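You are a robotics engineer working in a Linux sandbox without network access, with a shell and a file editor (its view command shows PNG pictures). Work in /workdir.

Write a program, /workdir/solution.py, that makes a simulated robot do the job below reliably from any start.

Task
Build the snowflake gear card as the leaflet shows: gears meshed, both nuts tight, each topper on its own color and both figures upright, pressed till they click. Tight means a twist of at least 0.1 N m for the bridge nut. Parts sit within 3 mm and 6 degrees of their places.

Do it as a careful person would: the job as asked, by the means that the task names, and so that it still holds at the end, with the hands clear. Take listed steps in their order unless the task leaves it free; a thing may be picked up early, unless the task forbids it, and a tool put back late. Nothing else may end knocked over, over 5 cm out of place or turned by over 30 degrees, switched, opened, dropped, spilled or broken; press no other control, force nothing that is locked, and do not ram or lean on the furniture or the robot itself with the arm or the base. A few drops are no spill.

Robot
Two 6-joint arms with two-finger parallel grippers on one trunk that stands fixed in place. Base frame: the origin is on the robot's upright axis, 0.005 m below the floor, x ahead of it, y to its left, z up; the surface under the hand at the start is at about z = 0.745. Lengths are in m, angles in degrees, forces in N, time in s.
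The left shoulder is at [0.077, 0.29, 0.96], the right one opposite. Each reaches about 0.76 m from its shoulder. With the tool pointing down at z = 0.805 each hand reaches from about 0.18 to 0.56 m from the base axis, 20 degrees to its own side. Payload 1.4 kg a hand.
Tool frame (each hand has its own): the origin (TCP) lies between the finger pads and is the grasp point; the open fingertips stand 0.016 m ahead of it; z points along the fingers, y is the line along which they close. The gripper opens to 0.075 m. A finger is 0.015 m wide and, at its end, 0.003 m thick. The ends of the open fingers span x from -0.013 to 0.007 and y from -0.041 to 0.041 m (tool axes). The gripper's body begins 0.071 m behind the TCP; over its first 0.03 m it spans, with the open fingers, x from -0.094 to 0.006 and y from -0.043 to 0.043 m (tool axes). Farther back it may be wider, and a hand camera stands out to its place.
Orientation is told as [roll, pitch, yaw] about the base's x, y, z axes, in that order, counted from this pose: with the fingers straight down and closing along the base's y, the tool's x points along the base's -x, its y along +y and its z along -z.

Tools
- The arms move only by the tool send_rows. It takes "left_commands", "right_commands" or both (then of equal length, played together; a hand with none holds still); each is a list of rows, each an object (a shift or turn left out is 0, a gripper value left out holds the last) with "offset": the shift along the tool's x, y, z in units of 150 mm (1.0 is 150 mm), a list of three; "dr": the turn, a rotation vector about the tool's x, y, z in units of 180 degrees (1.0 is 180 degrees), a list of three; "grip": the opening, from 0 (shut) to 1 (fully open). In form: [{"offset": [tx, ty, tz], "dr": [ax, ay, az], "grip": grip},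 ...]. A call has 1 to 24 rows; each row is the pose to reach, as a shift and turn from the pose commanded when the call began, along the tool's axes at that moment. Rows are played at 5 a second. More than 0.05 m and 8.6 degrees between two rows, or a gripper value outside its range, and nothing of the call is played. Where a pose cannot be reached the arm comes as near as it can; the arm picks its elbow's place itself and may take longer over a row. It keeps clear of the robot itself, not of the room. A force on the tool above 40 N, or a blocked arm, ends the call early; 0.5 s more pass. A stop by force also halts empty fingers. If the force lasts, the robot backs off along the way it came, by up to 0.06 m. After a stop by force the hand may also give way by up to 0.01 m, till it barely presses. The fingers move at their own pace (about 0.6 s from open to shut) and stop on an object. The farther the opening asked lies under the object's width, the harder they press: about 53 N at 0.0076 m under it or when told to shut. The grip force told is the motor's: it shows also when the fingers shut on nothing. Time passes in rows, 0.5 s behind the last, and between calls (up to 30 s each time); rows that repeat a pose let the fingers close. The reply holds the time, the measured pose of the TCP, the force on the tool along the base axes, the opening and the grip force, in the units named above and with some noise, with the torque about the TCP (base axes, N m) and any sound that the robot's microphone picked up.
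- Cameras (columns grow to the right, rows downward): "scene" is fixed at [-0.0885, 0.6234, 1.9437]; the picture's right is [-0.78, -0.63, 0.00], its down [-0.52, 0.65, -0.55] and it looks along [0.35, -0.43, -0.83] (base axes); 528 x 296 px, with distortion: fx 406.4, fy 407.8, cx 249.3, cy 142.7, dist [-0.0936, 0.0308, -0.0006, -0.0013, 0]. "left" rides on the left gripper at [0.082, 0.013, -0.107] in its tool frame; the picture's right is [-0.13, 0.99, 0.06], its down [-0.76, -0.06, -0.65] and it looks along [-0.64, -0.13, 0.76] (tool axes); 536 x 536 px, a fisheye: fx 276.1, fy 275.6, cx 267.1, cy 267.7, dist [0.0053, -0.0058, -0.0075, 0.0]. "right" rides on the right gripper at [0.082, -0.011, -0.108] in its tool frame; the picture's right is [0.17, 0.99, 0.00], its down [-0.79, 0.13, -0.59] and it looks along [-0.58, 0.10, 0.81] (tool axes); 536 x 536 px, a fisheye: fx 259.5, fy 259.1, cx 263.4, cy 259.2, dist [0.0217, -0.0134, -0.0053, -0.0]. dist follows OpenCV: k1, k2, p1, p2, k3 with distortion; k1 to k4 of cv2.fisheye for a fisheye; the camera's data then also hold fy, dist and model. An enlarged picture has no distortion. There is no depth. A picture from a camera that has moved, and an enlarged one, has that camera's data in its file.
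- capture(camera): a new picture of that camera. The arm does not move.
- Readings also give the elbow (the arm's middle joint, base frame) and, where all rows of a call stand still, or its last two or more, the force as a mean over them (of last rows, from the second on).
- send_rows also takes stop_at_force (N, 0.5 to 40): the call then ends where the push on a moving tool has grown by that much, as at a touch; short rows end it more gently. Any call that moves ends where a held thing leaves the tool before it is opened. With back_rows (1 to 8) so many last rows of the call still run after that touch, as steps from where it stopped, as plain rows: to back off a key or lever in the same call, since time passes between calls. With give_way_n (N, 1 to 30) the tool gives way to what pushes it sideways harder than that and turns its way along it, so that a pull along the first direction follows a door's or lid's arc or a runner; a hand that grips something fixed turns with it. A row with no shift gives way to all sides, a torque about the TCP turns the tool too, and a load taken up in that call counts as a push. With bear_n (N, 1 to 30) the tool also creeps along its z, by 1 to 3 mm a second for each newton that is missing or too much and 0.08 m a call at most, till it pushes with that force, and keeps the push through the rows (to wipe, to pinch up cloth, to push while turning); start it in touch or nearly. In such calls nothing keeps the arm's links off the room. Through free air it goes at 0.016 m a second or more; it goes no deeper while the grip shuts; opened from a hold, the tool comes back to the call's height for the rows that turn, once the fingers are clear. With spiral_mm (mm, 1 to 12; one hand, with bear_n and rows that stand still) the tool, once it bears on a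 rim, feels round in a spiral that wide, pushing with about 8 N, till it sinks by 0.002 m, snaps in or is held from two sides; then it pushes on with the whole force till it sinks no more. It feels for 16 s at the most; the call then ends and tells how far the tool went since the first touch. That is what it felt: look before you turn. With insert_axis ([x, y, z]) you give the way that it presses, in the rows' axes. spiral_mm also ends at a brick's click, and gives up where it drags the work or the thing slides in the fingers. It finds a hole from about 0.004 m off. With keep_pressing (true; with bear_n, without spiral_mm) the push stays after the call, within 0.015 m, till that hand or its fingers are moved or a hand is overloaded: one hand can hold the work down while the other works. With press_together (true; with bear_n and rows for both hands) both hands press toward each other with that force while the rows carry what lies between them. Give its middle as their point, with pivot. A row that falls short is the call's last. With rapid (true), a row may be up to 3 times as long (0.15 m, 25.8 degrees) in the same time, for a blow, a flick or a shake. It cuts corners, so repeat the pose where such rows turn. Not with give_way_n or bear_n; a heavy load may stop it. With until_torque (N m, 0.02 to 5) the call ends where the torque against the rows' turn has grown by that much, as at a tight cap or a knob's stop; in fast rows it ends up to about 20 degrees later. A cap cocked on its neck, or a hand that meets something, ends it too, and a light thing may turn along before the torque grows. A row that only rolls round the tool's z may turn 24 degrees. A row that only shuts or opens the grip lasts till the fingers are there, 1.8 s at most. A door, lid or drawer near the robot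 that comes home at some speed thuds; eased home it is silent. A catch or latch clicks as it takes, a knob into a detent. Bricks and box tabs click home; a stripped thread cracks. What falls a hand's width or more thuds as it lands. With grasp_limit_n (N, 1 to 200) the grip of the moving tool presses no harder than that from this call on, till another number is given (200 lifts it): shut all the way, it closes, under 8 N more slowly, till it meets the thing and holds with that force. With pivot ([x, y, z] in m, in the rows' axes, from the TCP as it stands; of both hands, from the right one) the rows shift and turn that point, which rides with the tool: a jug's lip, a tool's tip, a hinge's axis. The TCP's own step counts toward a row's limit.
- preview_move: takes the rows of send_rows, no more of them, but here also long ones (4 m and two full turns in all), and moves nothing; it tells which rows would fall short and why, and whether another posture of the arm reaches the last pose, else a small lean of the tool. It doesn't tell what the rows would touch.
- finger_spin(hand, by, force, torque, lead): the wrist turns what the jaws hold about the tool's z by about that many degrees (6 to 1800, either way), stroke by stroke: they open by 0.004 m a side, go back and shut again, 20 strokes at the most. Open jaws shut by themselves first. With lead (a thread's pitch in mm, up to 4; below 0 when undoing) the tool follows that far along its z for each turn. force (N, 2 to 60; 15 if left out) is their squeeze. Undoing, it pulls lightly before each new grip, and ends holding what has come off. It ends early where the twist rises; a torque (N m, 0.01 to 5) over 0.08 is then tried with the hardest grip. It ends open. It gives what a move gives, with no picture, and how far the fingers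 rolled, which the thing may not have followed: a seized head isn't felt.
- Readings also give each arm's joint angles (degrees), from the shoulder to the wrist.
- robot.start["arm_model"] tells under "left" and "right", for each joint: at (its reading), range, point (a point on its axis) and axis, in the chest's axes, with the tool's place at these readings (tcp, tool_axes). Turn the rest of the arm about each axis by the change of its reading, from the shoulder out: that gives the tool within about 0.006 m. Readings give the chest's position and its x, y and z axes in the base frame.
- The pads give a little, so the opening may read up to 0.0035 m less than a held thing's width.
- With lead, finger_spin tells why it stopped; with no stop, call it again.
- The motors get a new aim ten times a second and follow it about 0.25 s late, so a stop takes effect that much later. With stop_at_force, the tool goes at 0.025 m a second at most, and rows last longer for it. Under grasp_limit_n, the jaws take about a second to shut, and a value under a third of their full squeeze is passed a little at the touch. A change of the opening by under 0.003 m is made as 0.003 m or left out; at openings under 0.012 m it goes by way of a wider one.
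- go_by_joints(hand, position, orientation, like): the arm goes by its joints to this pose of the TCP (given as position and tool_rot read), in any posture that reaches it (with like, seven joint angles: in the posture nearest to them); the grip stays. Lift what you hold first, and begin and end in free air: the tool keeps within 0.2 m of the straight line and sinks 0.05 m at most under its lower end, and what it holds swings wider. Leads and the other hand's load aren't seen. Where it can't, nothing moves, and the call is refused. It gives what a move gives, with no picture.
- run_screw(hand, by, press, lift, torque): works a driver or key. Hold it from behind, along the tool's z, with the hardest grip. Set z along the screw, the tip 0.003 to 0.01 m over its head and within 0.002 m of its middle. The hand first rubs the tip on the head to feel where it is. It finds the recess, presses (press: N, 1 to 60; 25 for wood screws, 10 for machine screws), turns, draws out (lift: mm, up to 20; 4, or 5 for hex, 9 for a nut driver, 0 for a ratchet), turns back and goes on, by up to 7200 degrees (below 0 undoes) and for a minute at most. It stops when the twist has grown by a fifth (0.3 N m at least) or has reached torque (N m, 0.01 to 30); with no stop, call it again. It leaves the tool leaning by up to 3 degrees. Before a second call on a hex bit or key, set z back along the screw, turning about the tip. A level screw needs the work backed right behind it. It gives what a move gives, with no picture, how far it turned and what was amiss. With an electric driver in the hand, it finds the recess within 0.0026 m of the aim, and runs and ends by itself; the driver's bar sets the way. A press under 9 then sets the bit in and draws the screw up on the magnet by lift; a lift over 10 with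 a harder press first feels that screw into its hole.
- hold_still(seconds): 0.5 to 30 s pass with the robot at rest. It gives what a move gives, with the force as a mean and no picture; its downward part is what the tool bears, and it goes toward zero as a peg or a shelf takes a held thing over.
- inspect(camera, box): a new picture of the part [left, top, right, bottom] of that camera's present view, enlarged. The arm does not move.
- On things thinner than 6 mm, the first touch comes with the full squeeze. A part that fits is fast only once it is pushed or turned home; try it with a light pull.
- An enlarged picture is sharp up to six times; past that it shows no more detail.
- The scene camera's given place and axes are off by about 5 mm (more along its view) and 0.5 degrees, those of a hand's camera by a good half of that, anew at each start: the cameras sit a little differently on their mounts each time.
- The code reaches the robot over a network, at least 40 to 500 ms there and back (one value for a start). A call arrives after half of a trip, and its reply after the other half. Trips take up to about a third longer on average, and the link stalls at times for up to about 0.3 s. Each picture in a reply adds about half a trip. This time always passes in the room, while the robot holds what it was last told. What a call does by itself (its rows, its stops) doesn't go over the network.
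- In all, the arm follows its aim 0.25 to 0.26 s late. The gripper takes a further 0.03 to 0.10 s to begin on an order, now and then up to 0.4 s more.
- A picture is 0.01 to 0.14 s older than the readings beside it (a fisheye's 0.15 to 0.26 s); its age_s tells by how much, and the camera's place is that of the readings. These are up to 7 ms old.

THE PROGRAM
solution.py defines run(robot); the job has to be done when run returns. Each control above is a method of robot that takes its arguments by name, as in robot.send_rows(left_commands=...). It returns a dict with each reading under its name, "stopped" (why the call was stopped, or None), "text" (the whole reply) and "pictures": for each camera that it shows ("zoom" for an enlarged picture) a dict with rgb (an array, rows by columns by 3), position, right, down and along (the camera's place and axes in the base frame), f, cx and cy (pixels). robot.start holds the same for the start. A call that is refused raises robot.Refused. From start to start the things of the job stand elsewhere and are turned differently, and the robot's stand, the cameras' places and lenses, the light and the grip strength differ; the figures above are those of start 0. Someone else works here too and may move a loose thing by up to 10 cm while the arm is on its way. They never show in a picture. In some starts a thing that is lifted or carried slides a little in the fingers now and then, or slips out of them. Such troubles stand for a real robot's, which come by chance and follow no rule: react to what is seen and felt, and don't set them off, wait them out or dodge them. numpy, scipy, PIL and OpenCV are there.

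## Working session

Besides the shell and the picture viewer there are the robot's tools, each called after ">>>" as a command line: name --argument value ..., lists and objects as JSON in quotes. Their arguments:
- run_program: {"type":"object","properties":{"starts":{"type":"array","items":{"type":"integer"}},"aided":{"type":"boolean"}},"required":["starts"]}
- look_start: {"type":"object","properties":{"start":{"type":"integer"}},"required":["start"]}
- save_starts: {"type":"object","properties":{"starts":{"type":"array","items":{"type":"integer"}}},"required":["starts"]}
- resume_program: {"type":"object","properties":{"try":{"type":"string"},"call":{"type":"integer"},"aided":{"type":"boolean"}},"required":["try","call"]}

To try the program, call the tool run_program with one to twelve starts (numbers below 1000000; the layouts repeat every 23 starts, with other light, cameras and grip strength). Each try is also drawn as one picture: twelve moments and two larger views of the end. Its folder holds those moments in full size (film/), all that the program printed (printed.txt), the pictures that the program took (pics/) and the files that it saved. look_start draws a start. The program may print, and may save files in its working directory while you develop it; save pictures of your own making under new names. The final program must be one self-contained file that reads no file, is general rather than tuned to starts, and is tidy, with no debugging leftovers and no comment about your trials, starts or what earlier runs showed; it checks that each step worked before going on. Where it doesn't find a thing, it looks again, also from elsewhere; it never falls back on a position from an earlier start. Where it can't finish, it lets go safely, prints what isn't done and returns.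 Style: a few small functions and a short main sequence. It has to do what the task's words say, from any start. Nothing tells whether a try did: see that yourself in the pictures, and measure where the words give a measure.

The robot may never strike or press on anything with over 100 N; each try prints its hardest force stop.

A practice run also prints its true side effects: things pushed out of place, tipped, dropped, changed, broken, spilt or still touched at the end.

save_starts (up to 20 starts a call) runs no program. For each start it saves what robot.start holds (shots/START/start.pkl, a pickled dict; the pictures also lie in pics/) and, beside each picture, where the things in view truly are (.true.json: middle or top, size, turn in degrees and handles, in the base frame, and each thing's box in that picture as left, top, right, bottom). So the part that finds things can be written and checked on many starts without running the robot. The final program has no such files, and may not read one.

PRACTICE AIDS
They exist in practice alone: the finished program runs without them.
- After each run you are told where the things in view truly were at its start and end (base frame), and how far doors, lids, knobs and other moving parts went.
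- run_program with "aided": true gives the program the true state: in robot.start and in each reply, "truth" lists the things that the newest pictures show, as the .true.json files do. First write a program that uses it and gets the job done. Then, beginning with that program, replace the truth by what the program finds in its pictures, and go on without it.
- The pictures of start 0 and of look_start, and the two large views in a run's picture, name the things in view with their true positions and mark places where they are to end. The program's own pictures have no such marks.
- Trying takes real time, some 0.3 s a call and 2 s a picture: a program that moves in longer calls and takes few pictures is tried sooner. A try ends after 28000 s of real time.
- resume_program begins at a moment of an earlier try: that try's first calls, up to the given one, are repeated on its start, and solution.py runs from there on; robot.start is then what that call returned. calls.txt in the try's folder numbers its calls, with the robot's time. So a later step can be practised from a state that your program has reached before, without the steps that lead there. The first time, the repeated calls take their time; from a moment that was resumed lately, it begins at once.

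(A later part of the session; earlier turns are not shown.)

```bash
cd /workdir; grep -E "KNOCK|SUSPECT|TROUBLE|GIVEN|RESCUED|PICK" runs/037_start*/log.txt | cut -c1-220
```

```text
runs/037_start60/log.txt:107|191 KNOCK topper blue False
runs/037_start60/log.txt:109|224 PICK topper blue 2.4 right lean -45 roll 0 [ 549.56 -174.39  744.95]
runs/037_start60/log.txt:126|251 KNOCK FAILED take:1410 < relay:1430 < knock:5 < all_:16 the fingers missed the part
runs/037_start60/log.txt:135|270 KNOCK nut None False
runs/037_start60/log.txt:137|299 PICK nut None 2.1 left lean -40 roll 0 [241.2   95.65 746.94]
runs/037_start60/log.txt:163|342 KNOCK gingerbread man None True
runs/037_start60/log.txt:168|376 PICK gingerbread man None 3.7 left lean -35 roll 0 [262.95 -26.18 748.08]
runs/037_start60/log.txt:189|434 PICK gingerbread man None 6.7 left lean -45 roll 0 [327.07 310.84 746.42]
runs/037_start60/log.txt:207|460 KNOCK FAILED play:223 < grip:227 < take:1407 < relay:1430 < knock:5 < all_:16 stopped in row 1 (left hand): the force on the tool passed its limit at 40 N (the readings are from after the
runs/037_start60/log.txt:215|476 KNOCK topper red True
runs/037_start60/log.txt:217|498 PICK topper red 5.3 left lean -45 roll 0 [257.86  62.06 746.73]
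runs/037_start60/log.txt:234|526 KNOCK FAILED take:1410 < relay:1430 < knock:5 < all_:16 the fingers missed the part
runs/037_start60/log.txt:292|619 SUSPECT nut on its rim 0.22 [ 521.61 -129.79  747.24] 15
runs/037_start60/log.txt:294|652 SUSPECT nut on its rim 0.15 [ 521.98 -128.3   747.38] 15
runs/037_start60/log.txt:298|662 PICK nut on its rim None 2.2 right lean 20 roll 0 [ 521.05 -128.2   748.59]
runs/037_start60/log.txt:302|671 TROUBLE 0 sight:1365 < straddle:1386 < take:1406 < relay:1430 < stand_up:1446 < seek:1470 < get:27 < persist:1749 the part is not where it was
runs/037_start60/log.txt:310|688 SUSPECT nut on its rim 0.22 [ 521.61 -129.79  747.24] 15
runs/037_start60/log.txt:313|729 SUSPECT nut on its rim 0.15 [ 521.98 -128.3   747.38] 15
runs/037_start60/log.txt:317|739 PICK nut on its rim None 3.1 right lean 25 roll 0 [ 520.61 -128.2   747.45]
runs/037_start60/log.txt:321|749 TROUBLE 1 sight:1365 < straddle:1386 < take:1406 < relay:1430 < stand_up:1446 < seek:1470 < get:27 < persist:1749 the part is not where it was
runs/037_start60/log.txt:329|766 SUSPECT nut on its rim 0.22 [ 521.61 -129.79  747.24] 15
runs/037_start60/log.txt:332|808 SUSPECT nut on its rim 0.15 [ 521.98 -128.3   747.38] 15
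runs/037_start60/log.txt:336|817 PICK nut on its rim None 3.6 right lean 25 roll 0 [ 520.79 -128.06  748.27]
runs/037_start60/log.txt:340|827 TROUBLE 2 sight:1365 < straddle:1386 < take:1406 < relay:1430 < stand_up:1446 < seek:1470 < get:27 < persist:1749 the part is not where it was
runs/037_start60/log.txt:348|844 SUSPECT nut on its rim 0.22 [ 521.61 -129.79  747.24] 15
runs/037_start60/log.txt:351|885 SUSPECT nut on its rim 0.15 [ 521.98 -128.3   747.38] 15
runs/037_start60/log.txt:355|895 PICK nut on its rim None 4.1 right lean 25 roll 0 [ 521.29 -128.17  748.65]
runs/037_start60/log.txt:359|904 TROUBLE 3 sight:1365 < straddle:1386 < take:1406 < relay:1430 < stand_up:1446 < seek:1470 < get:27 < persist:1749 the part is not where it was
runs/037_start60/log.txt:367|922 GIVEN UP nut the part is not where it was
runs/037_start61/log.txt:107|185 KNOCK topper green True
runs/037_start61/log.txt:110|219 PICK topper green 14.1 right lean -45 roll 0 [ 621.33 -145.09  751.61]
runs/037_start61/log.txt:127|246 KNOCK FAILED take:1410 < relay:1430 < knock:5 < all_:16 the fingers missed the part
runs/037_start61/log.txt:136|265 KNOCK nut None True
runs/037_start61/log.txt:139|289 PICK nut None 2.3 right lean -35 roll 0 [ 475.74 -310.82  753.17]
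runs/037_start61/log.txt:160|344 PICK nut None 2.7 left lean -45 roll 0 [439.45  42.86 753.95]
runs/037_start61/log.txt:177|371 KNOCK FAILED take:1410 < relay:1430 < knock:5 < all_:16 the fingers missed the part
runs/037_start61/log.txt:185|389 KNOCK mug None True
runs/037_start61/log.txt:187|406 PICK mug None 5.1 left lean -45 roll 0 [374.88 325.04 746.6 ]
runs/037_start61/log.txt:200|430 KNOCK FAILED play:223 < follow:249 < lower:279 < straddle:1389 < take:1406 < relay:1430 < knock:5 < all_:16 stopped in row 10 (left hand): the force on the tool passed its limit at 51 N (
runs/037_start61/log.txt:209|449 KNOCK spacer None False
runs/037_start61/log.txt:212|478 PICK spacer None 1.6 right lean -40 roll 0 [ 354.92 -271.92  754.77]
runs/037_start61/log.txt:289|598 SUSPECT spacer on its rim 0.23 [ 594.   -353.79  759.  ] 17
runs/037_start61/log.txt:293|638 PICK spacer on its rim None 2.7 right lean 20 roll 0 [ 593.71 -349.93  752.76]
runs/037_start61/log.txt:316|681 PICK spacer on its rim None 2.4 right lean 20 roll 0 [ 479.82 -319.61  753.62]
runs/037_start61/log.txt:321|692 TROUBLE 0 play:223 < follow:249 < glide:271 < straddle:1387 < take:1406 < relay:1430 < stand_up:1446 < seek:1470 < get:27 < persist:1749 out of reach
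runs/037_start61/log.txt:333|727 PICK spacer on its rim None 3.6 right lean 20 roll 0 [ 479.52 -319.39  753.5 ]
runs/037_start61/log.txt:339|739 TROUBLE 1 play:223 < follow:249 < glide:271 < straddle:1387 < take:1406 < relay:1430 < stand_up:1446 < seek:1470 < get:27 < persist:1749 out of reach
runs/037_start61/log.txt:351|772 PICK spacer on its rim None 3.4 right lean 20 roll 0 [ 479.53 -319.54  753.36]
runs/037_start61/log.txt:356|782 TROUBLE 2 straddle:1391 < take:1406 < relay:1430 < stand_up:1446 < seek:1470 < get:27 < persist:1749 the part has moved
runs/037_start61/log.txt:368|817 PICK spacer on its rim None 3.8 right lean 20 roll 0 [ 479.4  -319.32  753.5 ]
runs/037_start61/log.txt:374|829 TROUBLE 3 play:223 < follow:249 < glide:271 < straddle:1387 < take:1406 < relay:1430 < stand_up:1446 < seek:1470 < get:27 < persist:1749 out of reach
runs/037_start61/log.txt:383|847 GIVEN UP spacer out of reach
runs/037_start62/log.txt:107|198 KNOCK topper pink True
runs/037_start62/log.txt:109|234 PICK topper pink 3.9 right lean -45 roll 0 [ 330.61 -201.45  738.86]
runs/037_start62/log.txt:125|260 KNOCK FAILED take:1410 < relay:1430 < knock:5 < all_:16 the fingers missed the part
runs/037_start62/log.txt:133|277 KNOCK nut None True
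runs/037_start62/log.txt:136|297 PICK nut None 8.5 left lean -45 roll 0 [437.47  13.78 740.99]
runs/037_start62/log.txt:153|327 KNOCK FAILED take:1410 < relay:1430 < knock:5 < all_:16 the fingers missed the part
runs/037_start62/log.txt:162|346 KNOCK gingerbread man None True
runs/037_start62/log.txt:165|371 PICK gingerbread man None 3.0 right lean -45 roll 0 [ 440.5  -330.44  742.13]
runs/037_start62/log.txt:182|400 KNOCK FAILED take:1410 < relay:1430 < knock:5 < all_:16 the fingers missed the part
runs/037_start62/log.txt:191|422 KNOCK topper yellow False
runs/037_start62/log.txt:196|457 PICK topper yellow 4.9 right lean -35 roll 0 [ 624.85 -167.18  738.58]
runs/037_start62/log.txt:263|579 SUSPECT topper on its rim 0.01 [ 694.93 -203.21  758.32] 1
runs/037_start62/log.txt:320|738 PICK strip None 6.5 left lean 10 roll 0 [390.77 -26.04 751.29]
runs/037_start62/log.txt:393|872 SUSPECT topper on its rim 0.02 [ 366.48 -131.29  761.13] 2
runs/037_start62/log.txt:395|908 SUSPECT topper on its rim 0.01 [362.27  74.09 758.03] 2
runs/037_start62/log.txt:398|918 GIVEN UP topper the topper is nowhere to be seen
runs/037_start63/log.txt:108|204 KNOCK topper red False
runs/037_start63/log.txt:111|241 PICK topper red 1.4 right lean -40 roll 0 [333.08 -47.99 747.51]
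runs/037_start63/log.txt:128|268 KNOCK FAILED take:1410 < relay:1430 < knock:5 < all_:16 the fingers missed the part
runs/037_start63/log.txt:136|286 KNOCK nut None True
runs/037_start63/log.txt:139|306 PICK nut None 6.6 right lean -45 roll 0 [403.86  26.09 745.91]
runs/037_start63/log.txt:159|348 KNOCK FAILED take:1410 < relay:1430 < knock:5 < all_:16 the fingers missed the part
runs/037_start63/log.txt:169|372 KNOCK mug None True
runs/037_start63/log.txt:171|391 PICK mug None 3.3 left lean -45 roll 0 [395.68 267.52 745.21]
runs/037_start63/log.txt:188|419 KNOCK FAILED take:1410 < relay:1430 < knock:5 < all_:16 the fingers missed the part
runs/037_start63/log.txt:197|438 KNOCK spacer None False
runs/037_start63/log.txt:200|467 PICK spacer None 1.5 right lean -40 roll 0 [ 475.55 -407.36  745.45]
runs/037_start63/log.txt:217|493 KNOCK FAILED take:1410 < relay:1430 < knock:5 < all_:16 the fingers missed the part
runs/037_start64/log.txt:107|196 KNOCK topper teal True
runs/037_start64/log.txt:111|239 PICK topper teal 4.7 left lean -35 roll 0 [576.96  70.26 743.72]
runs/037_start64/log.txt:117|274 KNOCK FAILED sight:1365 < straddle:1386 < take:1406 < relay:1430 < clear_the_way:1498 < knock:5 < all_:16 the part is not where it was
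runs/037_start64/log.txt:125|291 KNOCK nut None False
runs/037_start64/log.txt:128|325 PICK nut None 1.2 right lean -40 roll 0 [ 309.03 -100.59  743.39]
runs/037_start64/log.txt:143|356 KNOCK gingerbread man None True
runs/037_start64/log.txt:146|380 PICK gingerbread man None 6.0 right lean -45 roll 0 [357.41 -32.99 743.61]
runs/037_start64/log.txt:163|406 KNOCK FAILED take:1410 < relay:1430 < knock:5 < all_:16 the fingers missed the part
runs/037_start64/log.txt:171|424 KNOCK topper green True
runs/037_start64/log.txt:175|454 PICK topper green 2.5 right lean -35 roll 0 [ 567.39 -113.53  742.85]
runs/037_start64/log.txt:192|497 KNOCK FAILED take:1410 < relay:1430 < clear_the_way:1498 < knock:5 < all_:16 the fingers missed the part
runs/037_start64/log.txt:256|633 RESCUED nut 0
runs/037_start65/log.txt:107|185 KNOCK topper yellow True
runs/037_start65/log.txt:109|218 PICK topper yellow 22.2 right lean -45 roll 0 [ 642.39 -190.83  746.33]
runs/037_start65/log.txt:126|246 KNOCK FAILED take:1410 < relay:1430 < knock:5 < all_:16 the fingers missed the part
runs/037_start65/log.txt:135|265 KNOCK nut None True
runs/037_start65/log.txt:138|291 PICK nut None 2.4 right lean -30 roll 0 [ 440.94 -249.43  747.15]
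runs/037_start65/log.txt:156|343 PICK nut None 2.8 left lean -45 roll 0 [382.48  99.23 748.63]
runs/037_start65/log.txt:173|370 KNOCK FAILED take:1410 < relay:1430 < knock:5 < all_:16 the fingers missed the part
runs/037_start65/log.txt:181|386 KNOCK mug None True
runs/037_start65/log.txt:183|405 PICK mug None 5.4 left lean -25 roll 0 [447.65 233.05 745.6 ]
runs/037_start65/log.txt:207|463 PICK mug None 37.0 right lean -45 roll 0 [444.82 132.88 747.34]
runs/037_start65/log.txt:226|514 KNOCK FAILED take:1410 < relay:1430 < knock:5 < all_:16 the fingers missed the part
runs/037_start65/log.txt:239|540 KNOCK spacer None False
runs/037_start65/log.txt:242|568 PICK spacer None 1.0 right lean -40 roll 0 [ 338.79 -262.48  747.32]
runs/037_start65/log.txt:318|686 SUSPECT spacer on its rim 0.08 [ 529.72 -418.61  771.77] 12
runs/037_start65/log.txt:322|727 PICK spacer on its rim None 2.9 right lean 20 roll 0 [ 529.43 -420.5   772.61]
runs/037_start65/log.txt:328|741 TROUBLE 0 sight:1365 < straddle:1386 < take:1406 < relay:1430 < stand_up:1446 < seek:1470 < get:27 < persist:1749 the part is not where it was
runs/037_start65/log.txt:336|756 SUSPECT spacer on its rim 0.08 [ 529.72 -418.61  771.77] 12
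runs/037_start65/log.txt:341|802 PICK spacer on its rim None 4.2 right lean 20 roll 0 [ 530.85 -420.56  770.32]
runs/037_start65/log.txt:347|819 TROUBLE 1 sight:1365 < straddle:1386 < take:1406 < relay:1430 < clear_the_way:1498 < stand_up:1445 < seek:1470 < get:27 < persist:1749 the part is not where it was
runs/037_start65/log.txt:355|834 SUSPECT spacer on its rim 0.08 [ 529.72 -418.61  771.77] 12
runs/037_start65/log.txt:360|880 PICK spacer on its rim None 3.8 right lean 20 roll 0 [ 531.01 -420.96  771.39]
runs/037_start65/log.txt:366|894 TROUBLE 2 sight:1365 < straddle:1386 < take:1406 < relay:1430 < stand_up:1446 < seek:1470 < get:27 < persist:1749 the part is not where it was
runs/037_start65/log.txt:374|909 SUSPECT spacer on its rim 0.08 [ 529.72 -418.61  771.77] 12
runs/037_start65/log.txt:379|955 PICK spacer on its rim None 4.0 right lean 20 roll 0 [ 531.73 -420.86  772.48]
runs/037_start65/log.txt:385|969 TROUBLE 3 sight:1365 < straddle:1386 < take:1406 < relay:1430 < stand_up:1446 < seek:1470 < get:27 < persist:1749 the part is not where it was
runs/037_start65/log.txt:393|984 GIVEN UP spacer the part is not where it was
runs/037_start66/log.txt:107|231 KNOCK topper blue False
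runs/037_start66/log.txt:109|266 PICK topper blue 29.5 right lean 40 roll 0 [632.15 -53.13 752.42]
runs/037_start66/log.txt:126|308 PICK topper blue 4.2 left lean -40 roll 0 [453.77 -63.3  754.67]
runs/037_start66/log.txt:145|350 KNOCK FAILED take:1410 < relay:1430 < knock:5 < all_:16 the fingers missed the part
runs/037_start66/log.txt:154|371 KNOCK nut None True
runs/037_start66/log.txt:156|389 PICK nut None 3.7 left lean -45 roll 0 [357.11 156.14 755.48]
runs/037_start66/log.txt:175|428 KNOCK FAILED carry:1328 < put_down:1419 < relay:1432 < knock:5 < all_:16 the part's place is out of reach
runs/037_start66/log.txt:191|467 KNOCK gingerbread man None True
runs/037_start66/log.txt:194|493 PICK gingerbread man None 4.7 left lean -45 roll 0 [ 346.31 -103.6   754.74]
runs/037_start66/log.txt:203|520 KNOCK FAILED play:223 < follow:249 < lower:279 < straddle:1389 < take:1406 < relay:1430 < knock:5 < all_:16 out of reach
runs/037_start66/log.txt:213|547 KNOCK topper red False
runs/037_start66/log.txt:216|578 PICK topper red 1.7 right lean -40 roll 0 [ 470.41 -196.84  754.5 ]
runs/037_start66/log.txt:284|720 SUSPECT topper on its rim 0.03 [337.03 433.23 769.62] 1
runs/037_start66/log.txt:338|855 SUSPECT topper on its rim 0.01 [361.87   8.53 771.56] 1
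runs/037_start66/log.txt:345|903 PICK strip None 12.3 left lean 10 roll 0 [413.06 102.7  761.04]
runs/037_start66/log.txt:421|1049 SUSPECT topper on its rim 0.06 [337.41 440.77 769.68] 2
runs/037_start66/log.txt:424|1088 SUSPECT topper on its rim 0.06 [341.33 445.07 751.14] 2
runs/037_start66/log.txt:426|1091 GIVEN UP topper the topper is nowhere to be seen
runs/037_start67/log.txt:108|212 KNOCK topper green True
runs/037_start67/log.txt:110|244 PICK topper green 10.0 right lean -45 roll 0 [ 584.32 -312.39  752.98]
runs/037_start67/log.txt:127|275 KNOCK FAILED take:1410 < relay:1430 < knock:5 < all_:16 the fingers missed the part
runs/037_start67/log.txt:136|294 KNOCK nut None True
runs/037_start67/log.txt:139|324 PICK nut None 2.1 right lean -35 roll 0 [ 420.67 -176.41  754.36]
runs/037_start67/log.txt:159|383 PICK nut None 3.4 left lean -45 roll 0 [409.43  56.92 754.79]
runs/037_start67/log.txt:176|415 KNOCK FAILED take:1410 < relay:1430 < knock:5 < all_:16 the fingers missed the part
runs/037_start67/log.txt:187|436 KNOCK mug None True
runs/037_start67/log.txt:189|457 PICK mug None 5.2 left lean -45 roll 0 [390.41 331.28 752.73]
runs/037_start67/log.txt:206|486 KNOCK FAILED take:1410 < relay:1430 < knock:5 < all_:16 the fingers missed the part
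runs/037_start67/log.txt:215|507 KNOCK spacer None False
runs/037_start67/log.txt:218|538 PICK spacer None 1.5 right lean -45 roll 0 [ 433.43 -292.77  755.2 ]
runs/037_start67/log.txt:235|566 KNOCK FAILED take:1410 < relay:1430 < knock:5 < all_:16 the fingers missed the part
runs/037_start68/log.txt:107|212 KNOCK topper pink True
runs/037_start68/log.txt:110|247 PICK topper pink 2.8 right lean -35 roll 0 [ 510.65 -179.17  743.75]
runs/037_start68/log.txt:142|329 PICK topper pink 7.1 left lean -45 roll 0 [316.16  20.08 746.43]
runs/037_start68/log.txt:159|360 KNOCK FAILED take:1410 < relay:1430 < knock:5 < all_:16 the fingers missed the part
runs/037_start68/log.txt:168|380 KNOCK nut None False
runs/037_start68/log.txt:171|412 PICK nut None 1.2 right lean -40 roll 0 [ 261.99 -293.12  744.  ]
runs/037_start68/log.txt:189|446 KNOCK gingerbread man None True
runs/037_start68/log.txt:192|476 PICK gingerbread man None 5.3 right lean -35 roll 0 [ 199.8  -371.32  744.4 ]
runs/037_start68/log.txt:210|531 PICK gingerbread man None 29.0 right lean -45 roll 0 [ 327.83 -342.51  743.57]
runs/037_start68/log.txt:227|578 KNOCK FAILED take:1410 < relay:1430 < knock:5 < all_:16 the fingers missed the part
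runs/037_start68/log.txt:235|596 KNOCK topper yellow True
runs/037_start68/log.txt:238|625 PICK topper yellow 6.9 right lean -45 roll 0 [ 245.78 -348.93  744.66]
runs/037_start68/log.txt:254|651 KNOCK FAILED take:1410 < relay:1430 < knock:5 < all_:16 the fingers missed the part
runs/037_start68/log.txt:312|749 SUSPECT nut on its rim 0.06 [440.36 216.97 744.96] 5
runs/037_start68/log.txt:315|788 SUSPECT nut on its rim 0.05 [ 187.03 -411.92  762.53] 5
runs/037_start68/log.txt:318|796 SUSPECT nut on its rim 0.04 [ 188.49 -410.78  744.11] 5
runs/037_start68/log.txt:320|797 SUSPECT nut on its rim 0.04 [426.2  208.79 762.4 ] 5
runs/037_start68/log.txt:323|805 SUSPECT nut on its rim 0.03 [ 578.96 -342.13  763.06] 5
runs/037_start68/log.txt:383|936 RESCUED nut 0
runs/037_start69/log.txt:109|211 KNOCK topper red False
runs/037_start69/log.txt:111|245 PICK topper red 1.3 right lean -40 roll 0 [ 424.27 -195.09  754.89]
runs/037_start69/log.txt:117|260 KNOCK FAILED sight:1365 < straddle:1386 < take:1406 < relay:1430 < knock:5 < all_:16 the part is not where it was
runs/037_start69/log.txt:125|279 KNOCK nut None True
runs/037_start69/log.txt:130|310 PICK nut None 1.5 right lean -30 roll 0 [ 377.23 -252.9   755.47]
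runs/037_start70/log.txt:108|196 KNOCK topper teal True
runs/037_start70/log.txt:110|229 PICK topper teal 15.4 right lean -45 roll 0 [ 584.78 -216.61  747.06]
runs/037_start70/log.txt:127|255 KNOCK FAILED take:1410 < relay:1430 < knock:5 < all_:16 the fingers missed the part
runs/037_start70/log.txt:136|273 KNOCK nut None True
runs/037_start70/log.txt:138|297 PICK nut None 13.8 right lean -45 roll 0 [323.65  17.7  751.24]
runs/037_start70/log.txt:158|332 KNOCK FAILED take:1410 < relay:1430 < knock:5 < all_:16 the fingers missed the part
runs/037_start70/log.txt:167|350 KNOCK gingerbread man None True
runs/037_start70/log.txt:171|381 PICK gingerbread man None 3.0 right lean -30 roll 0 [ 371.32 -162.72  748.9 ]
runs/037_start70/log.txt:187|426 PICK gingerbread man None 6.3 right lean -45 roll 0 [ 397.1  -204.72  748.37]
runs/037_start70/log.txt:204|452 KNOCK FAILED take:1410 < relay:1430 < knock:5 < all_:16 the fingers missed the part
runs/037_start70/log.txt:212|470 KNOCK topper green False
runs/037_start70/log.txt:216|503 PICK topper green 2.6 right lean -40 roll 0 [ 570.94 -129.76  747.82]
runs/037_start70/log.txt:233|530 KNOCK FAILED take:1410 < relay:1430 < knock:5 < all_:16 the fingers missed the part
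runs/037_start71/log.txt:106|189 KNOCK topper yellow True
runs/037_start71/log.txt:108|222 PICK topper yellow 23.2 right lean 30 roll 0 [ 648.45 -244.15  756.79]
runs/037_start71/log.txt:132|280 PICK topper yellow 2.5 left lean -45 roll 0 [368.76 151.06 757.34]
runs/037_start71/log.txt:149|308 KNOCK FAILED take:1410 < relay:1430 < knock:5 < all_:16 the fingers missed the part
runs/037_start71/log.txt:157|325 KNOCK nut None True
runs/037_start71/log.txt:160|349 PICK nut None 18.7 right lean -45 roll 0 [ 564.46 -330.4   758.  ]
runs/037_start71/log.txt:177|378 KNOCK FAILED take:1410 < relay:1430 < knock:5 < all_:16 the fingers missed the part
runs/037_start71/log.txt:186|397 KNOCK mug None True
runs/037_start71/log.txt:190|426 PICK mug None 12.7 right lean -10 roll 0 [408.01  -0.95 758.25]
runs/037_start71/log.txt:196|458 KNOCK FAILED sight:1365 < straddle:1386 < take:1406 < relay:1430 < clear_the_way:1498 < knock:5 < all_:16 the part is not where it was
runs/037_start71/log.txt:205|477 KNOCK spacer None False
runs/037_start71/log.txt:208|507 PICK spacer None 1.4 right lean -40 roll 0 [ 530.69 -294.99  757.44]
runs/037_start71/log.txt:225|534 KNOCK FAILED take:1410 < relay:1430 < knock:5 < all_:16 the fingers missed the part
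```

```bash
cd /workdir; cat src/a_core.py src/b_vision.py
```

```text
"""Builds the snowflake gear card.

Robot poses are in millimetres and radians. The kit is described in its own units (the card is
220 units long); how many millimetres a unit has is measured at the start.
"""
import contextlib
import functools
import itertools
import re

import cv2
import numpy as np
from numpy.linalg import inv, norm
from scipy import fft, ndimage, optimize
from scipy.spatial import KDTree
from scipy.spatial.transform import Rotation

DEG = np.pi / 180
X, Y, Z = np.eye(3)


class Trouble(Exception):
    """A step did not work out."""


class Stopped(Trouble):
    """The robot ended a move early."""


# ---------------------------------------------------------------- geometry

def frame(shift=(0, 0, 0), turn=(0, 0, 0)):
    pose = np.eye(4)
    pose[:3, :3] = cv2.Rodrigues(np.array(turn, float))[0]
    pose[:3, 3] = shift
    return pose


def apply(pose, points):
    return np.asarray(points, float) @ pose[:3, :3].T + pose[:3, 3]


def apply_each(poses, points):
    return points @ np.swapaxes(poses[..., :3, :3], -1, -2) + poses[..., None, :3, 3]


def rotvec(pose):
    return Rotation.from_matrix(pose[:3, :3]).as_rotvec()


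def yaw(pose):
    return np.arctan2(pose[1, 0] - pose[0, 1], pose[0, 0] + pose[1, 1])


def tilt(pose):
    return np.arccos(min(1, pose[2, 2]))


def wrap(angle, period=2 * np.pi):
    return (angle + period / 2) % period - period / 2


def between(a, b, share):
    """The pose that share of the straight way from a to b."""
    step = inv(a) @ b
    return a @ frame(step[:3, 3] * share, rotvec(step) * share)


def raised(pose, height):
    return frame(Z * height) @ pose


def hand_pose(point, heading, lean, roll=0):
    """The camera looks along heading; the fingers lean that way by lean, and sideways by roll."""
    return frame(point, Z * heading) @ frame(turn=X * roll) @ frame(turn=Y * (np.pi - lean))


# ---------------------------------------------------------------- arms

LINKS = [((0, 0, 0), Z), ((20, 0, 0), Y), ((0, 0, 264), Y), ((245, 0, 60), Y), ((0, 0, -73.9), X), ((0, 0, 0), Z)]
TOOL = frame((-44.5, 0, -166.4), Y * np.pi)
JOINT_RANGE = np.array([[-140, -85, -66, -175, -85, -116], [140, 110, 83, -3, 85, 116]]) * DEG
MID_POSTURE = np.array([0, 18, 18, -36, 0, 0]) * DEG
STIFFNESS = np.array([80, 80, 80, 10, 10, 10]) * 1e3      # N mm per radian
FRICTION = np.array([.19, .98, .46, .43, .3, .26]) * DEG  # how far a joint trails its command
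SAG = np.array([0, .19, .06, .06, 0, 0]) * DEG


class Arm:
    """One arm. `q` are the joints as read, `aim` as commanded; `pose` is where the hand truly is."""

    def __init__(self, robot, name):
        self.robot, self.name, self.partner = robot, name, None
        self.side = 1 if name == "left" else -1
        self.shoulder = np.array([60, 300 * self.side, 960.])
        self.errors = np.zeros((3, 6))                    # per joint: offset, flex, backlash
        self.slack, self.drift, self.fade = np.zeros(6), np.zeros(3), 50
        self.strain, self.clicked = 0, False
        self.q = self.aim = self.joints(self.read_pose(robot.start))
        self.read(robot.start)
        self.mount = self.told_mount = inv(self.read_pose(robot.start)) @ camera_pose(robot.start["pictures"][name])

    def chain(self, q, jacobian=True):
        """The hand's pose, and the Jacobian, at joints q."""
        pose, points, axes = frame(self.shoulder), [], []
        for (shift, axis), angle in zip(LINKS, q):
            pose = pose @ frame(shift, axis * angle)
            points.append(pose[:3, 3])
            axes.append(pose[:3, :3] @ axis)
        pose = pose @ TOOL
        return (pose, np.c_[np.cross(axes, pose[:3, 3] - points), axes].T) if jacobian else pose

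    def joints(self, poses):
        """The joints that give a pose, or each of many; NaN beyond the arm's length."""
        wrist = np.moveaxis(poses @ inv(TOOL), (-2, -1), (0, 1))
        x, y, z = (wrist[n, 3] - self.shoulder[n] for n in range(3))
        swing = np.arctan2(y, x)
        outward = wrist[0] * np.cos(swing) + wrist[1] * np.sin(swing)
        across = wrist[1] * np.cos(swing) - wrist[0] * np.sin(swing)
        pitch = np.arctan2(outward[2], wrist[2, 2])
        out, up = np.hypot(x, y) - 20 + 73.9 * np.sin(pitch), z + 73.9 * np.cos(pitch)
        fore = np.hypot(245, 60)
        cosine = (out ** 2 + up ** 2 - 264 ** 2 - fore ** 2) / (2 * 264 * fore)
        bend = np.arccos(np.where(abs(cosine) < 1, cosine, np.nan))
        lift = np.arctan2(out, up) - np.arctan2(fore * np.sin(bend), 264 + fore * cosine)
        elbow = bend - np.arctan2(245, 60)
        return np.stack([swing, lift, elbow, pitch - lift - elbow, -np.arcsin(np.clip(across[2], -1, 1)),
                         np.arctan2(across[0], across[1])], -1)

    def error_terms(self, q, slack):
        """What each joint's offset, flex under the hand's weight and backlash are multiplied by."""
        pose, jacobian = self.chain(q)
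        lever = -jacobian.T @ np.r_[Z, np.cross(pose[:3, :3] @ (-40, 0, -120), Z)] / 500
        return np.array([np.ones(6), lever, slack])

    def drift_at(self, q):
        """The hand lies a fixed way from where its joints put it, but less so as the elbow straightens."""
        outward = abs(self.drift[0] * np.cos(q[..., :1]) + self.drift[1] * np.sin(q[..., :1])) + 1e-6
        return self.drift * np.minimum(1, self.fade * np.sin((q[..., 2:3] + 1.33) / 2) / outward)

    def true_pose(self, q, terms=None):
        terms = self.error_terms(q, self.slack) if terms is None else terms
        return frame(self.drift_at(q)) @ self.chain(q + (self.errors * terms).sum(0), False)

    @property
    def pose(self):
        return self.true_pose(self.q)

    def readings(self, poses, error):
        drift, moved = self.drift, poses.copy()
        for _ in range(8):
            moved[..., :3, 3] = poses[..., :3, 3] - drift
            q = self.joints(moved) - error
            drift, before = self.drift_at(q), drift
            if not (abs(drift - before) > .02).any():
                break
        return q

    def solve_roughly(self, poses):
        return self.readings(poses, (self.errors * self.error_terms(MID_POSTURE, np.zeros(6))).sum(0))

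    def solve(self, pose):
        """The joint readings at which the hand is truly at a pose."""
        q = self.solve_roughly(pose)
        return self.readings(pose, (self.errors * self.error_terms(q, self.slack)).sum(0)) if np.isfinite(q).all() else q

    def margin(self, poses):
        """How far the joints stay from their limits at each pose; negative where it is out of reach."""
        q = self.solve_roughly(poses)
        return np.nan_to_num(np.minimum(q - JOINT_RANGE[0], JOINT_RANGE[1] - q).min(-1), nan=-1)

    def read_pose(self, reply):
        turn = Rotation.from_euler("xyz", reply[self.name + "_tool_rot"], degrees=True).as_rotvec()
        return frame(np.multiply(reply[self.name + "_position"], 1000), turn) @ frame(turn=Y * np.pi)

    def note(self, pose):
        q = self.joints(pose)
        self.q, self.slack = q, np.clip(self.slack + (q - self.q) / (.2 * DEG), -1, 1)

    def read(self, reply):
        self.note(self.read_pose(reply))
        self.width, self.twist = reply[self.name + "_gripper_width"] * 1000, reply[self.name + "_torque"][2]
        return reply

    def call(self, control, **arguments):
        try:
            reply = getattr(self.robot, control)(**arguments)
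        except self.robot.Refused as refusal:
            raise Trouble(refusal) from None
        self.clicked |= bool(re.search("^heard.*(snap|click)", reply["text"], re.MULTILINE))
        return reply

    def resync(self, aim):
        """Commands an absolute pose, so that the commanded pose is known again."""
        pose, self.aim, self.strain = self.chain(aim, False), self.q, 0
        angles = Rotation.from_matrix((pose @ frame(turn=Y * np.pi))[:3, :3]).as_euler("xyz", degrees=True)
        with contextlib.suppress(Trouble):
            self.read(self.call("go_by_joints", hand=self.name, position=(pose[:3, 3] / 1000).tolist(), orientation=angles.tolist()))
            self.aim = aim

    def divide(self, a, b, rapid):
        """The rows that lead from one aim to the next."""
        size = np.max(norm((self.chain(a)[1] @ (b - a)).reshape(2, 3), axis=1) / (40, .14))
        return np.linspace(a, b, int(size / (3 if rapid else 1)) + 2)[1:]

    def play(self, aims, opening=None, **options):
        """Commands the joint aims, five a second."""
        if not np.isfinite(aims).all():
            raise Trouble("out of reach")
        aims = [step for a, b in zip([self.aim] + aims, aims) for step in self.divide(a, b, "rapid" in options)]
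        grip = {} if opening is None else {"grip": float(np.clip(opening / 75, 0, 1))}
        for first in range(0, len(aims), 24):
            batch, origin = aims[first:first + 24], inv(self.chain(self.aim, False))
            steps = [origin @ self.chain(aim, False) for aim in batch]
            rows = [{"offset": (s[:3, 3] / 150).round(9).tolist(), "dr": (rotvec(s) / np.pi).round(9).tolist(), **grip}
                    for s in steps]
            reply = self.read(self.call("send_rows", **{self.name + "_commands": rows}, **options))
            self.aim = batch[-1]
            if reply["stopped"] or "out of reach" in reply["text"]:
                self.partner.read(reply)
                for arm in (self.partner, self):
                    arm.resync(arm.q)
                raise Stopped(reply["stopped"]) if reply["stopped"] else Trouble("out of reach")

    def grip(self, opening):
        try:
            self.play([self.aim], opening)
        except Trouble as trouble:
            if "force" in str(trouble) and opening < self.width:
                raise
            self.play([self.aim], opening)

    def press(self, force):
        """Pushes straight down with a force (N) on what the hand touches."""
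        before, self.strain = self.strain, -force * self.chain(self.q)[1][2] / STIFFNESS
        self.play([self.aim + (self.strain - before) * share for share in (.25, .5, .75, 1, 1)])

    def relax(self):
        if np.any(self.strain):
            self.press(0)

    def follow(self, path, **options):
        """Runs through joint readings, leading each joint by its friction."""
        aims, last, lead, self.strain = [], self.q, np.zeros(6), 0
        for q in path:
            lead, last = np.clip(lead + (q - last) / (.03 * DEG), -1, 1), q
            aims.append(q + lead * FRICTION - SAG)
        TRACK(self, path, lead)
        self.play(aims + aims[-1:], **options)
        TRACK(self)

    def swing(self, pose, dodge=lambda pose: pose, **options):
        """Goes to a pose, all joints together; dodge shifts each pose on the way out of harm."""
        q = self.solve(pose)
        if not np.isfinite(q).all():
            raise Trouble("out of reach")
        way = [self.true_pose(self.q + (q - self.q) * s) for s in np.linspace(0, 1, 30)]
        way = np.vstack([self.q, np.clip([self.solve(dodge(step)) for step in way], *JOINT_RANGE), q])
        way = way[np.isfinite(way).all(1)]
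        speeds = np.array([self.chain(a)[1] @ (b - a) for a, b in zip(way, way[1:])])
        rows = np.r_[0, np.cumsum(np.maximum(norm(speeds[:, :3], axis=1) / 20, norm(speeds[:, 3:], axis=1) / (4 * DEG)))]
        times = eased(int(rows[-1]) + 2) * rows[-1]
        self.follow(np.transpose([np.interp(times, rows, joint) for joint in way.T]), **options)

    def glide(self, pose, pace=8, **options):
        """Goes to a pose along a straight line, by about pace mm a row."""
        here = self.pose
        step = inv(here) @ pose
        count = int(max(norm(step[:3, 3]) / pace, norm(rotvec(step)) / (4 * DEG))) + 2
        shift = self.q - self.solve(here)
        self.follow([self.solve(between(here, pose, s)) + shift for s in eased(count)], **options)

    def lift(self, height):
        self.glide(raised(self.pose, height))

    def lower(self, pose, height, bias=(0, 0, 0), **options):
        """Comes straight down to a pose from that height, aiming off by bias."""
        heights = height * np.r_[1, 1, 1 - eased(int(height / 3) + 2)]
        self.follow([self.solve(frame(Z * step + bias) @ pose) for step in heights], **options)
        LOG("   lower %.0f" % height, (self.pose - pose)[:3, 3], "bias", np.array(bias))

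    def shot(self, picture):
        self.note(camera_pose(picture) @ inv(self.told_mount))
        return Shot(picture, self)

    def look(self):
        return self.shot(self.call("capture", camera=self.name)["pictures"][self.name])

    def zoom(self, point, radius):
        """An enlarged picture of what lies within radius of a point."""
        lens = Shot(self.robot.start["pictures"][self.name], self)
        centre = apply(inv(lens.pose), point)
        pixels = lens.project(centre + radius * np.array([X, -X, Y, -Y]))
        half = np.clip(np.ptp(pixels, axis=0).max() / 2, 45, 200)
        middle = np.clip(pixels.mean(0), half, np.array(lens.rgb.shape[1::-1]) - half - 1)
        box = np.r_[middle - half, middle + half].astype(int).tolist()
        return self.shot(self.call("inspect", camera=self.name, box=box)["pictures"]["zoom"])


def eased(count):
    return (1 - np.cos(np.arange(1, count + 1) * np.pi / count)) / 2


# ---------------------------------------------------------------- pictures

PLATE_FRONT, PLATE_TOP = 166, 862
FINGER = np.array([(7, -.5, 15), (-3, -.5, 15), (7, 3, 15), (-3, 3, 15), (7, 23, -53), (7, 0, -70),
                   (-60, 0, -60), (-60, 12, -60)])


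def camera_pose(picture):
    axes = np.array([picture["right"], picture["down"], picture["along"]]).T
    return frame(np.multiply(picture["position"], 1000), Rotation.from_matrix(axes).as_rotvec())


def past_plate(points, eye):
    """Which lines of sight pass in front of the robot's mounting plate."""
    share = np.clip((PLATE_TOP - points[..., 2]) / (eye[..., 2] - points[..., 2]), 0, 1)
    return points[..., 0] + (eye[..., 0] - points[..., 0]) * share > PLATE_FRONT + 2


class Shot:
    """A picture from a hand camera, with the arm's state when it was taken."""

    def __init__(self, picture, arm):
        self.arm, self.q, self.width = arm, arm.q, arm.width
        self.terms = arm.error_terms(arm.q, arm.slack)
        self.rgb = picture["rgb"]
        self.focal = np.array([picture["f"], picture.get("fy", picture["f"])])
        self.centre = np.array([picture["cx"], picture["cy"]])
        self.bend = np.r_[picture["dist"][::-1], 1] if picture.get("model") == "fisheye" else None
        self.clear = None

    @property
    def pose(self):
        return self.arm.true_pose(self.q, self.terms) @ self.arm.mount

    def project(self, points):
        """Pixels of points given in the camera's frame."""
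        if self.bend is None:
            return points[..., :2] / np.maximum(points[..., 2:], 1) * self.focal + self.centre
        off_axis = norm(points[..., :2], axis=-1, keepdims=True) + 1e-9
        angle = np.minimum(np.arctan2(off_axis, points[..., 2:]), 1.4)
        return points[..., :2] / off_axis * angle * np.polyval(self.bend, angle ** 2) * self.focal + self.centre

    def shows(self, points):
        """Which points (camera's frame) lie in the picture and not behind the robot's own parts."""
        if self.clear is None:
            self.clear = self.unhidden()
        pixels, camera = np.clip(self.project(points), 0, np.array(self.clear.shape[::-1]) - 1).round().astype(int), self.pose
        return (self.clear[pixels[..., 1], pixels[..., 0]] > 0) & past_plate(apply(camera, points), camera[:3, 3])

    def unhidden(self):
        clear = np.zeros(self.rgb.shape[:2], np.uint8)
        clear[1:-1, 1:-1] = 1
        if self.bend is not None:
            rows, columns = np.indices(clear.shape)
            clear[np.hypot(columns - self.centre[0], rows - self.centre[1]) > 1.06 * self.focal[0]] = 0
        solids = [(FINGER + Y * self.width / 2) * (1, side, 1) for side in (1, -1)]
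        for solid in solids + [list(itertools.product((7, -94), (55, -55), (-66, -160)))]:
            pixels = self.project(apply(inv(self.arm.mount), solid))
            cv2.fillConvexPoly(clear, cv2.convexHull(pixels.astype(np.int32)), 0)
        return cv2.erode(clear, np.ones((7, 7), np.uint8))

    def colours(self, pixels):
        return cv2.remap(self.rgb, pixels.astype(np.float32), None, cv2.INTER_CUBIC,
                         borderMode=cv2.BORDER_REPLICATE).astype(np.float32)

    def flattened(self, plane, xs, ys):
        """The picture laid onto a plane (a pose in the camera's frame), and where that is seen."""
        points = apply(plane, np.stack(np.meshgrid(xs, ys, 0), -1)[:, :, 0])
        return self.colours(self.project(points)), self.shows(points)


# ---------------------------------------------------------------- edge models
# An edge sample is a row of: point, direction along the edge, and the way the colour changes across
# it from its left to its right as the camera sees it (zero where any change will do).

ANY, DARKER, LIGHTER = (0, 0, 0), (-.5, -1, -.25), (.5, 1, .25)


def polyline(corners, z=0, change=ANY, step=1.0, closed=True):
    corners = np.c_[corners.real, corners.imag] if np.iscomplexobj(corners) else np.array(corners, float)
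    if corners.shape[1] == 2:
        corners = np.c_[corners, np.full(len(corners), z)]
    samples = []
    for a, b in list(zip(corners, np.roll(corners, -1, 0)))[:None if closed else -1]:
        count = max(1, round(norm(b - a) / step))
        samples += [np.r_[a + (b - a) * (n + .5) / count, (b - a) / norm(b - a), change] for n in range(count)]
    return np.array(samples)


def rectangle(x, y, *style):
    return polyline([(-x, -y), (x, -y), (x, y), (-x, y)], *style)


def circle(radius, z, change=ANY, centre=(0, 0), step=1.0):
    angles = np.linspace(0, 2 * np.pi, int(2 * np.pi * radius / step), endpoint=False)
    c, s, zero = np.cos(angles), np.sin(angles), 0 * angles
    return np.c_[centre[0] + radius * c, centre[1] + radius * s, zero + z, -s, c, zero, np.tile(change, (len(c), 1))]


def flanks(post, eye):
    """The two upright outlines of a cylinder (x, y, radius, foot, top) seen from eye."""
    x, y, radius, foot, top = post
    toward = np.arctan2(eye[1] - y, eye[0] - x)
    spread = np.arccos(min(1, radius / np.hypot(eye[0] - x, eye[1] - y)))
    return np.array([(x + radius * np.cos(a), y + radius * np.sin(a), z, 0, 0, 1, *ANY)
                     for a in (toward - spread, toward + spread) for z in np.arange(foot + .5, top, .8)]).reshape(-1, 9)


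def behind(points, posts, eye):
    """Which points the cylinders hide from eye."""
    hidden = np.zeros(len(points), bool)
    ray = eye - points
    for x, y, radius, foot, top in posts:
        low, high = np.sort([(level - points[:, 2]) / (ray[:, 2] + 1e-9) for level in (foot, top)], 0)
        offset = points[:, :2] - (x, y)
        nearest = np.clip(-(offset * ray[:, :2]).sum(1) / (ray[:, :2] ** 2).sum(1), np.maximum(low, 0), high)
        hidden |= (high > 1e-4) & (norm(offset + nearest[:, None] * ray[:, :2], axis=1) < radius - .05)
    return hidden


class Shape:
    """Edge samples, cylinders whose outlines count as edges too, and cylinders that only hide."""

    def __init__(self, edges, posts=(), covers=()):
        self.edges, self.posts, self.covers = np.vstack(edges), list(posts), list(covers)

    def seen_from(self, eye):
        samples = np.vstack([self.edges] + [flanks(post, eye) for post in self.posts])
        return samples[~behind(samples[:, :3], self.posts + self.covers, eye)]


def find_edges(shot, pose, samples, reach):
    """Searches across each sample, up to reach pixels.

    Returns the edge's pixel, its normal, its strength, and how much it brightens along the normal (-1 to 1).
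    """
    pixels = shot.project(apply(pose, samples[:, :3]))
    along = shot.project(apply(pose, samples[:, :3] + .01 * samples[:, 3:6])) - pixels
    normals = along[:, ::-1] * (-1, 1) / (norm(along, axis=1, keepdims=True) + 1e-12)
    steps = np.arange(-reach - 3, reach + 3.1, .5)
    profile = shot.colours(pixels[:, None] + steps[:, None] * normals[:, None])
    slope = ndimage.gaussian_filter1d(profile, 1.8, axis=1, order=1)
    change, rows = samples[:, None, 6:], np.arange(len(samples))
    response = np.where(change.any(2), (slope * change).sum(2), norm(slope, axis=2))
    peaks = np.maximum(response, 0) * (response == ndimage.maximum_filter1d(response, 3, axis=1))
    best = np.argmax((np.sqrt(peaks) * np.exp(-(steps / reach) ** 2 / 2))[:, 5:-5], 1) + 5
    a, b, c = (response[rows, best + n] for n in (-1, 0, 1))
    found = steps[best] + np.clip((a - c) / (a - 2 * b + c - 1e-9), -1, 1) / 4
    before, after = (profile[rows, best + n].mean(1) + 10 for n in (-5, 5))
    edge = pixels + found[:, None] * normals
    a, b, c, d = (shot.colours((edge + i * normals + j * normals[:, ::-1] * (1, -1))[None])[0] for i in (-1, 1) for j in (-1, 1))
    aligned = norm(a - b + c - d, axis=1) < (.45 + .05 * reach) * norm(a + b - c - d, axis=1)
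    return edge, normals, peaks[rows, best] * aligned, (after - before) / (after + before)


def fit(shot, shape, pose, unit, reaches, spread=(50, 50, 50, 1, 1, 1), own_hand=False):
    """Moves a shape's pose (in the camera's frame) onto the picture's edges.

    spread tells how far the pose given may be off along and about its own axes. Bright areas bleed into
    dark ones; by how much is fitted too. Returns the pose and the share of the edges in view that were met.
    """
    first, size, bleed = pose, np.diag([unit, unit, unit, 1]), 0
    prior, sharp = 1 / np.square([*spread, .5]), .5 if shot.bend is not None else 1.
    for reach in reaches:
        samples = shape.seen_from(inv(pose)[:3, 3] / unit)
        samples = samples[shot.shows(apply(pose @ size, samples[:, :3])) | own_hand]
        if len(samples) < 20:
            return first, 0
        edge, normals, strength, rise = find_edges(shot, pose @ size, samples, reach)
        points = samples[:, :3] * unit

        def misses(shift=0):
            return ((shot.project(apply(pose, points + shift)) - edge) * normals).sum(1) - (bleed + .3) * rise

        pull = np.stack([misses(.01 * axis) - misses() for axis in (X, Y, Z)], 1) / .01
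        jacobian = np.c_[pull, np.cross(points, pull), -rise]
        for width in (reach, reach / 2, max(reach / 4, sharp)):
            miss, moved = misses(), inv(first) @ pose
            weight = np.clip(strength / 4, 0, 1) / (1 + (miss / width) ** 2) ** 2 / (sharp + reach / 4) ** 2
            step = np.linalg.solve(jacobian.T * weight @ jacobian + np.diag(prior),
                                   -jacobian.T @ (weight * miss) - prior * np.r_[moved[:3, 3], rotvec(moved), bleed])
            pose, bleed = pose @ frame(step[:3], step[3:6]), bleed + step[6]
    return pose, np.mean((np.abs(misses()) < sharp) & (strength > 1))


def edge_field(shot, plane, unit, half):
    """The picture's edges on a plane, one cell a unit, as complex numbers of twice their angle."""
    spots = (np.arange(-2 * half, 2 * half) - .5) / 2 * unit
    flat, seen = shot.flattened(inv(shot.pose) @ plane, spots, spots)
    flat = cv2.GaussianBlur(np.log(flat + 25), None, .8)
    slope = cv2.Sobel(flat, -1, 1, 0) + 1j * cv2.Sobel(flat, -1, 0, 1)
    energy = (abs(slope) ** 2).sum(2)
    field = -(slope ** 2).sum(2) / (energy + .02 + 6 * np.median(np.r_[energy[seen], 0])) * seen
    return field.reshape(2 * half, 2, 2 * half, 2).mean((1, 3)).astype(np.complex64)


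def matches(field, outline, angles):
    """How well an outline (a function of its turn) matches an edge field at each cell, and at which of the angles."""
    spectrum, scores = fft.fft2(field), []
    for angle in angles:
        (spots, weights), turn, pattern = outline(angle), np.exp(1j * angle), np.zeros_like(field)
        cells = np.round(spots * turn)
        np.add.at(pattern, (cells.imag.astype(int), cells.real.astype(int)), weights * turn ** 2)
        scores.append(fft.ifft2(spectrum * fft.fft2(pattern).conj()).real)
    return np.max(scores, 0), angles[np.argmax(scores, 0)]
```

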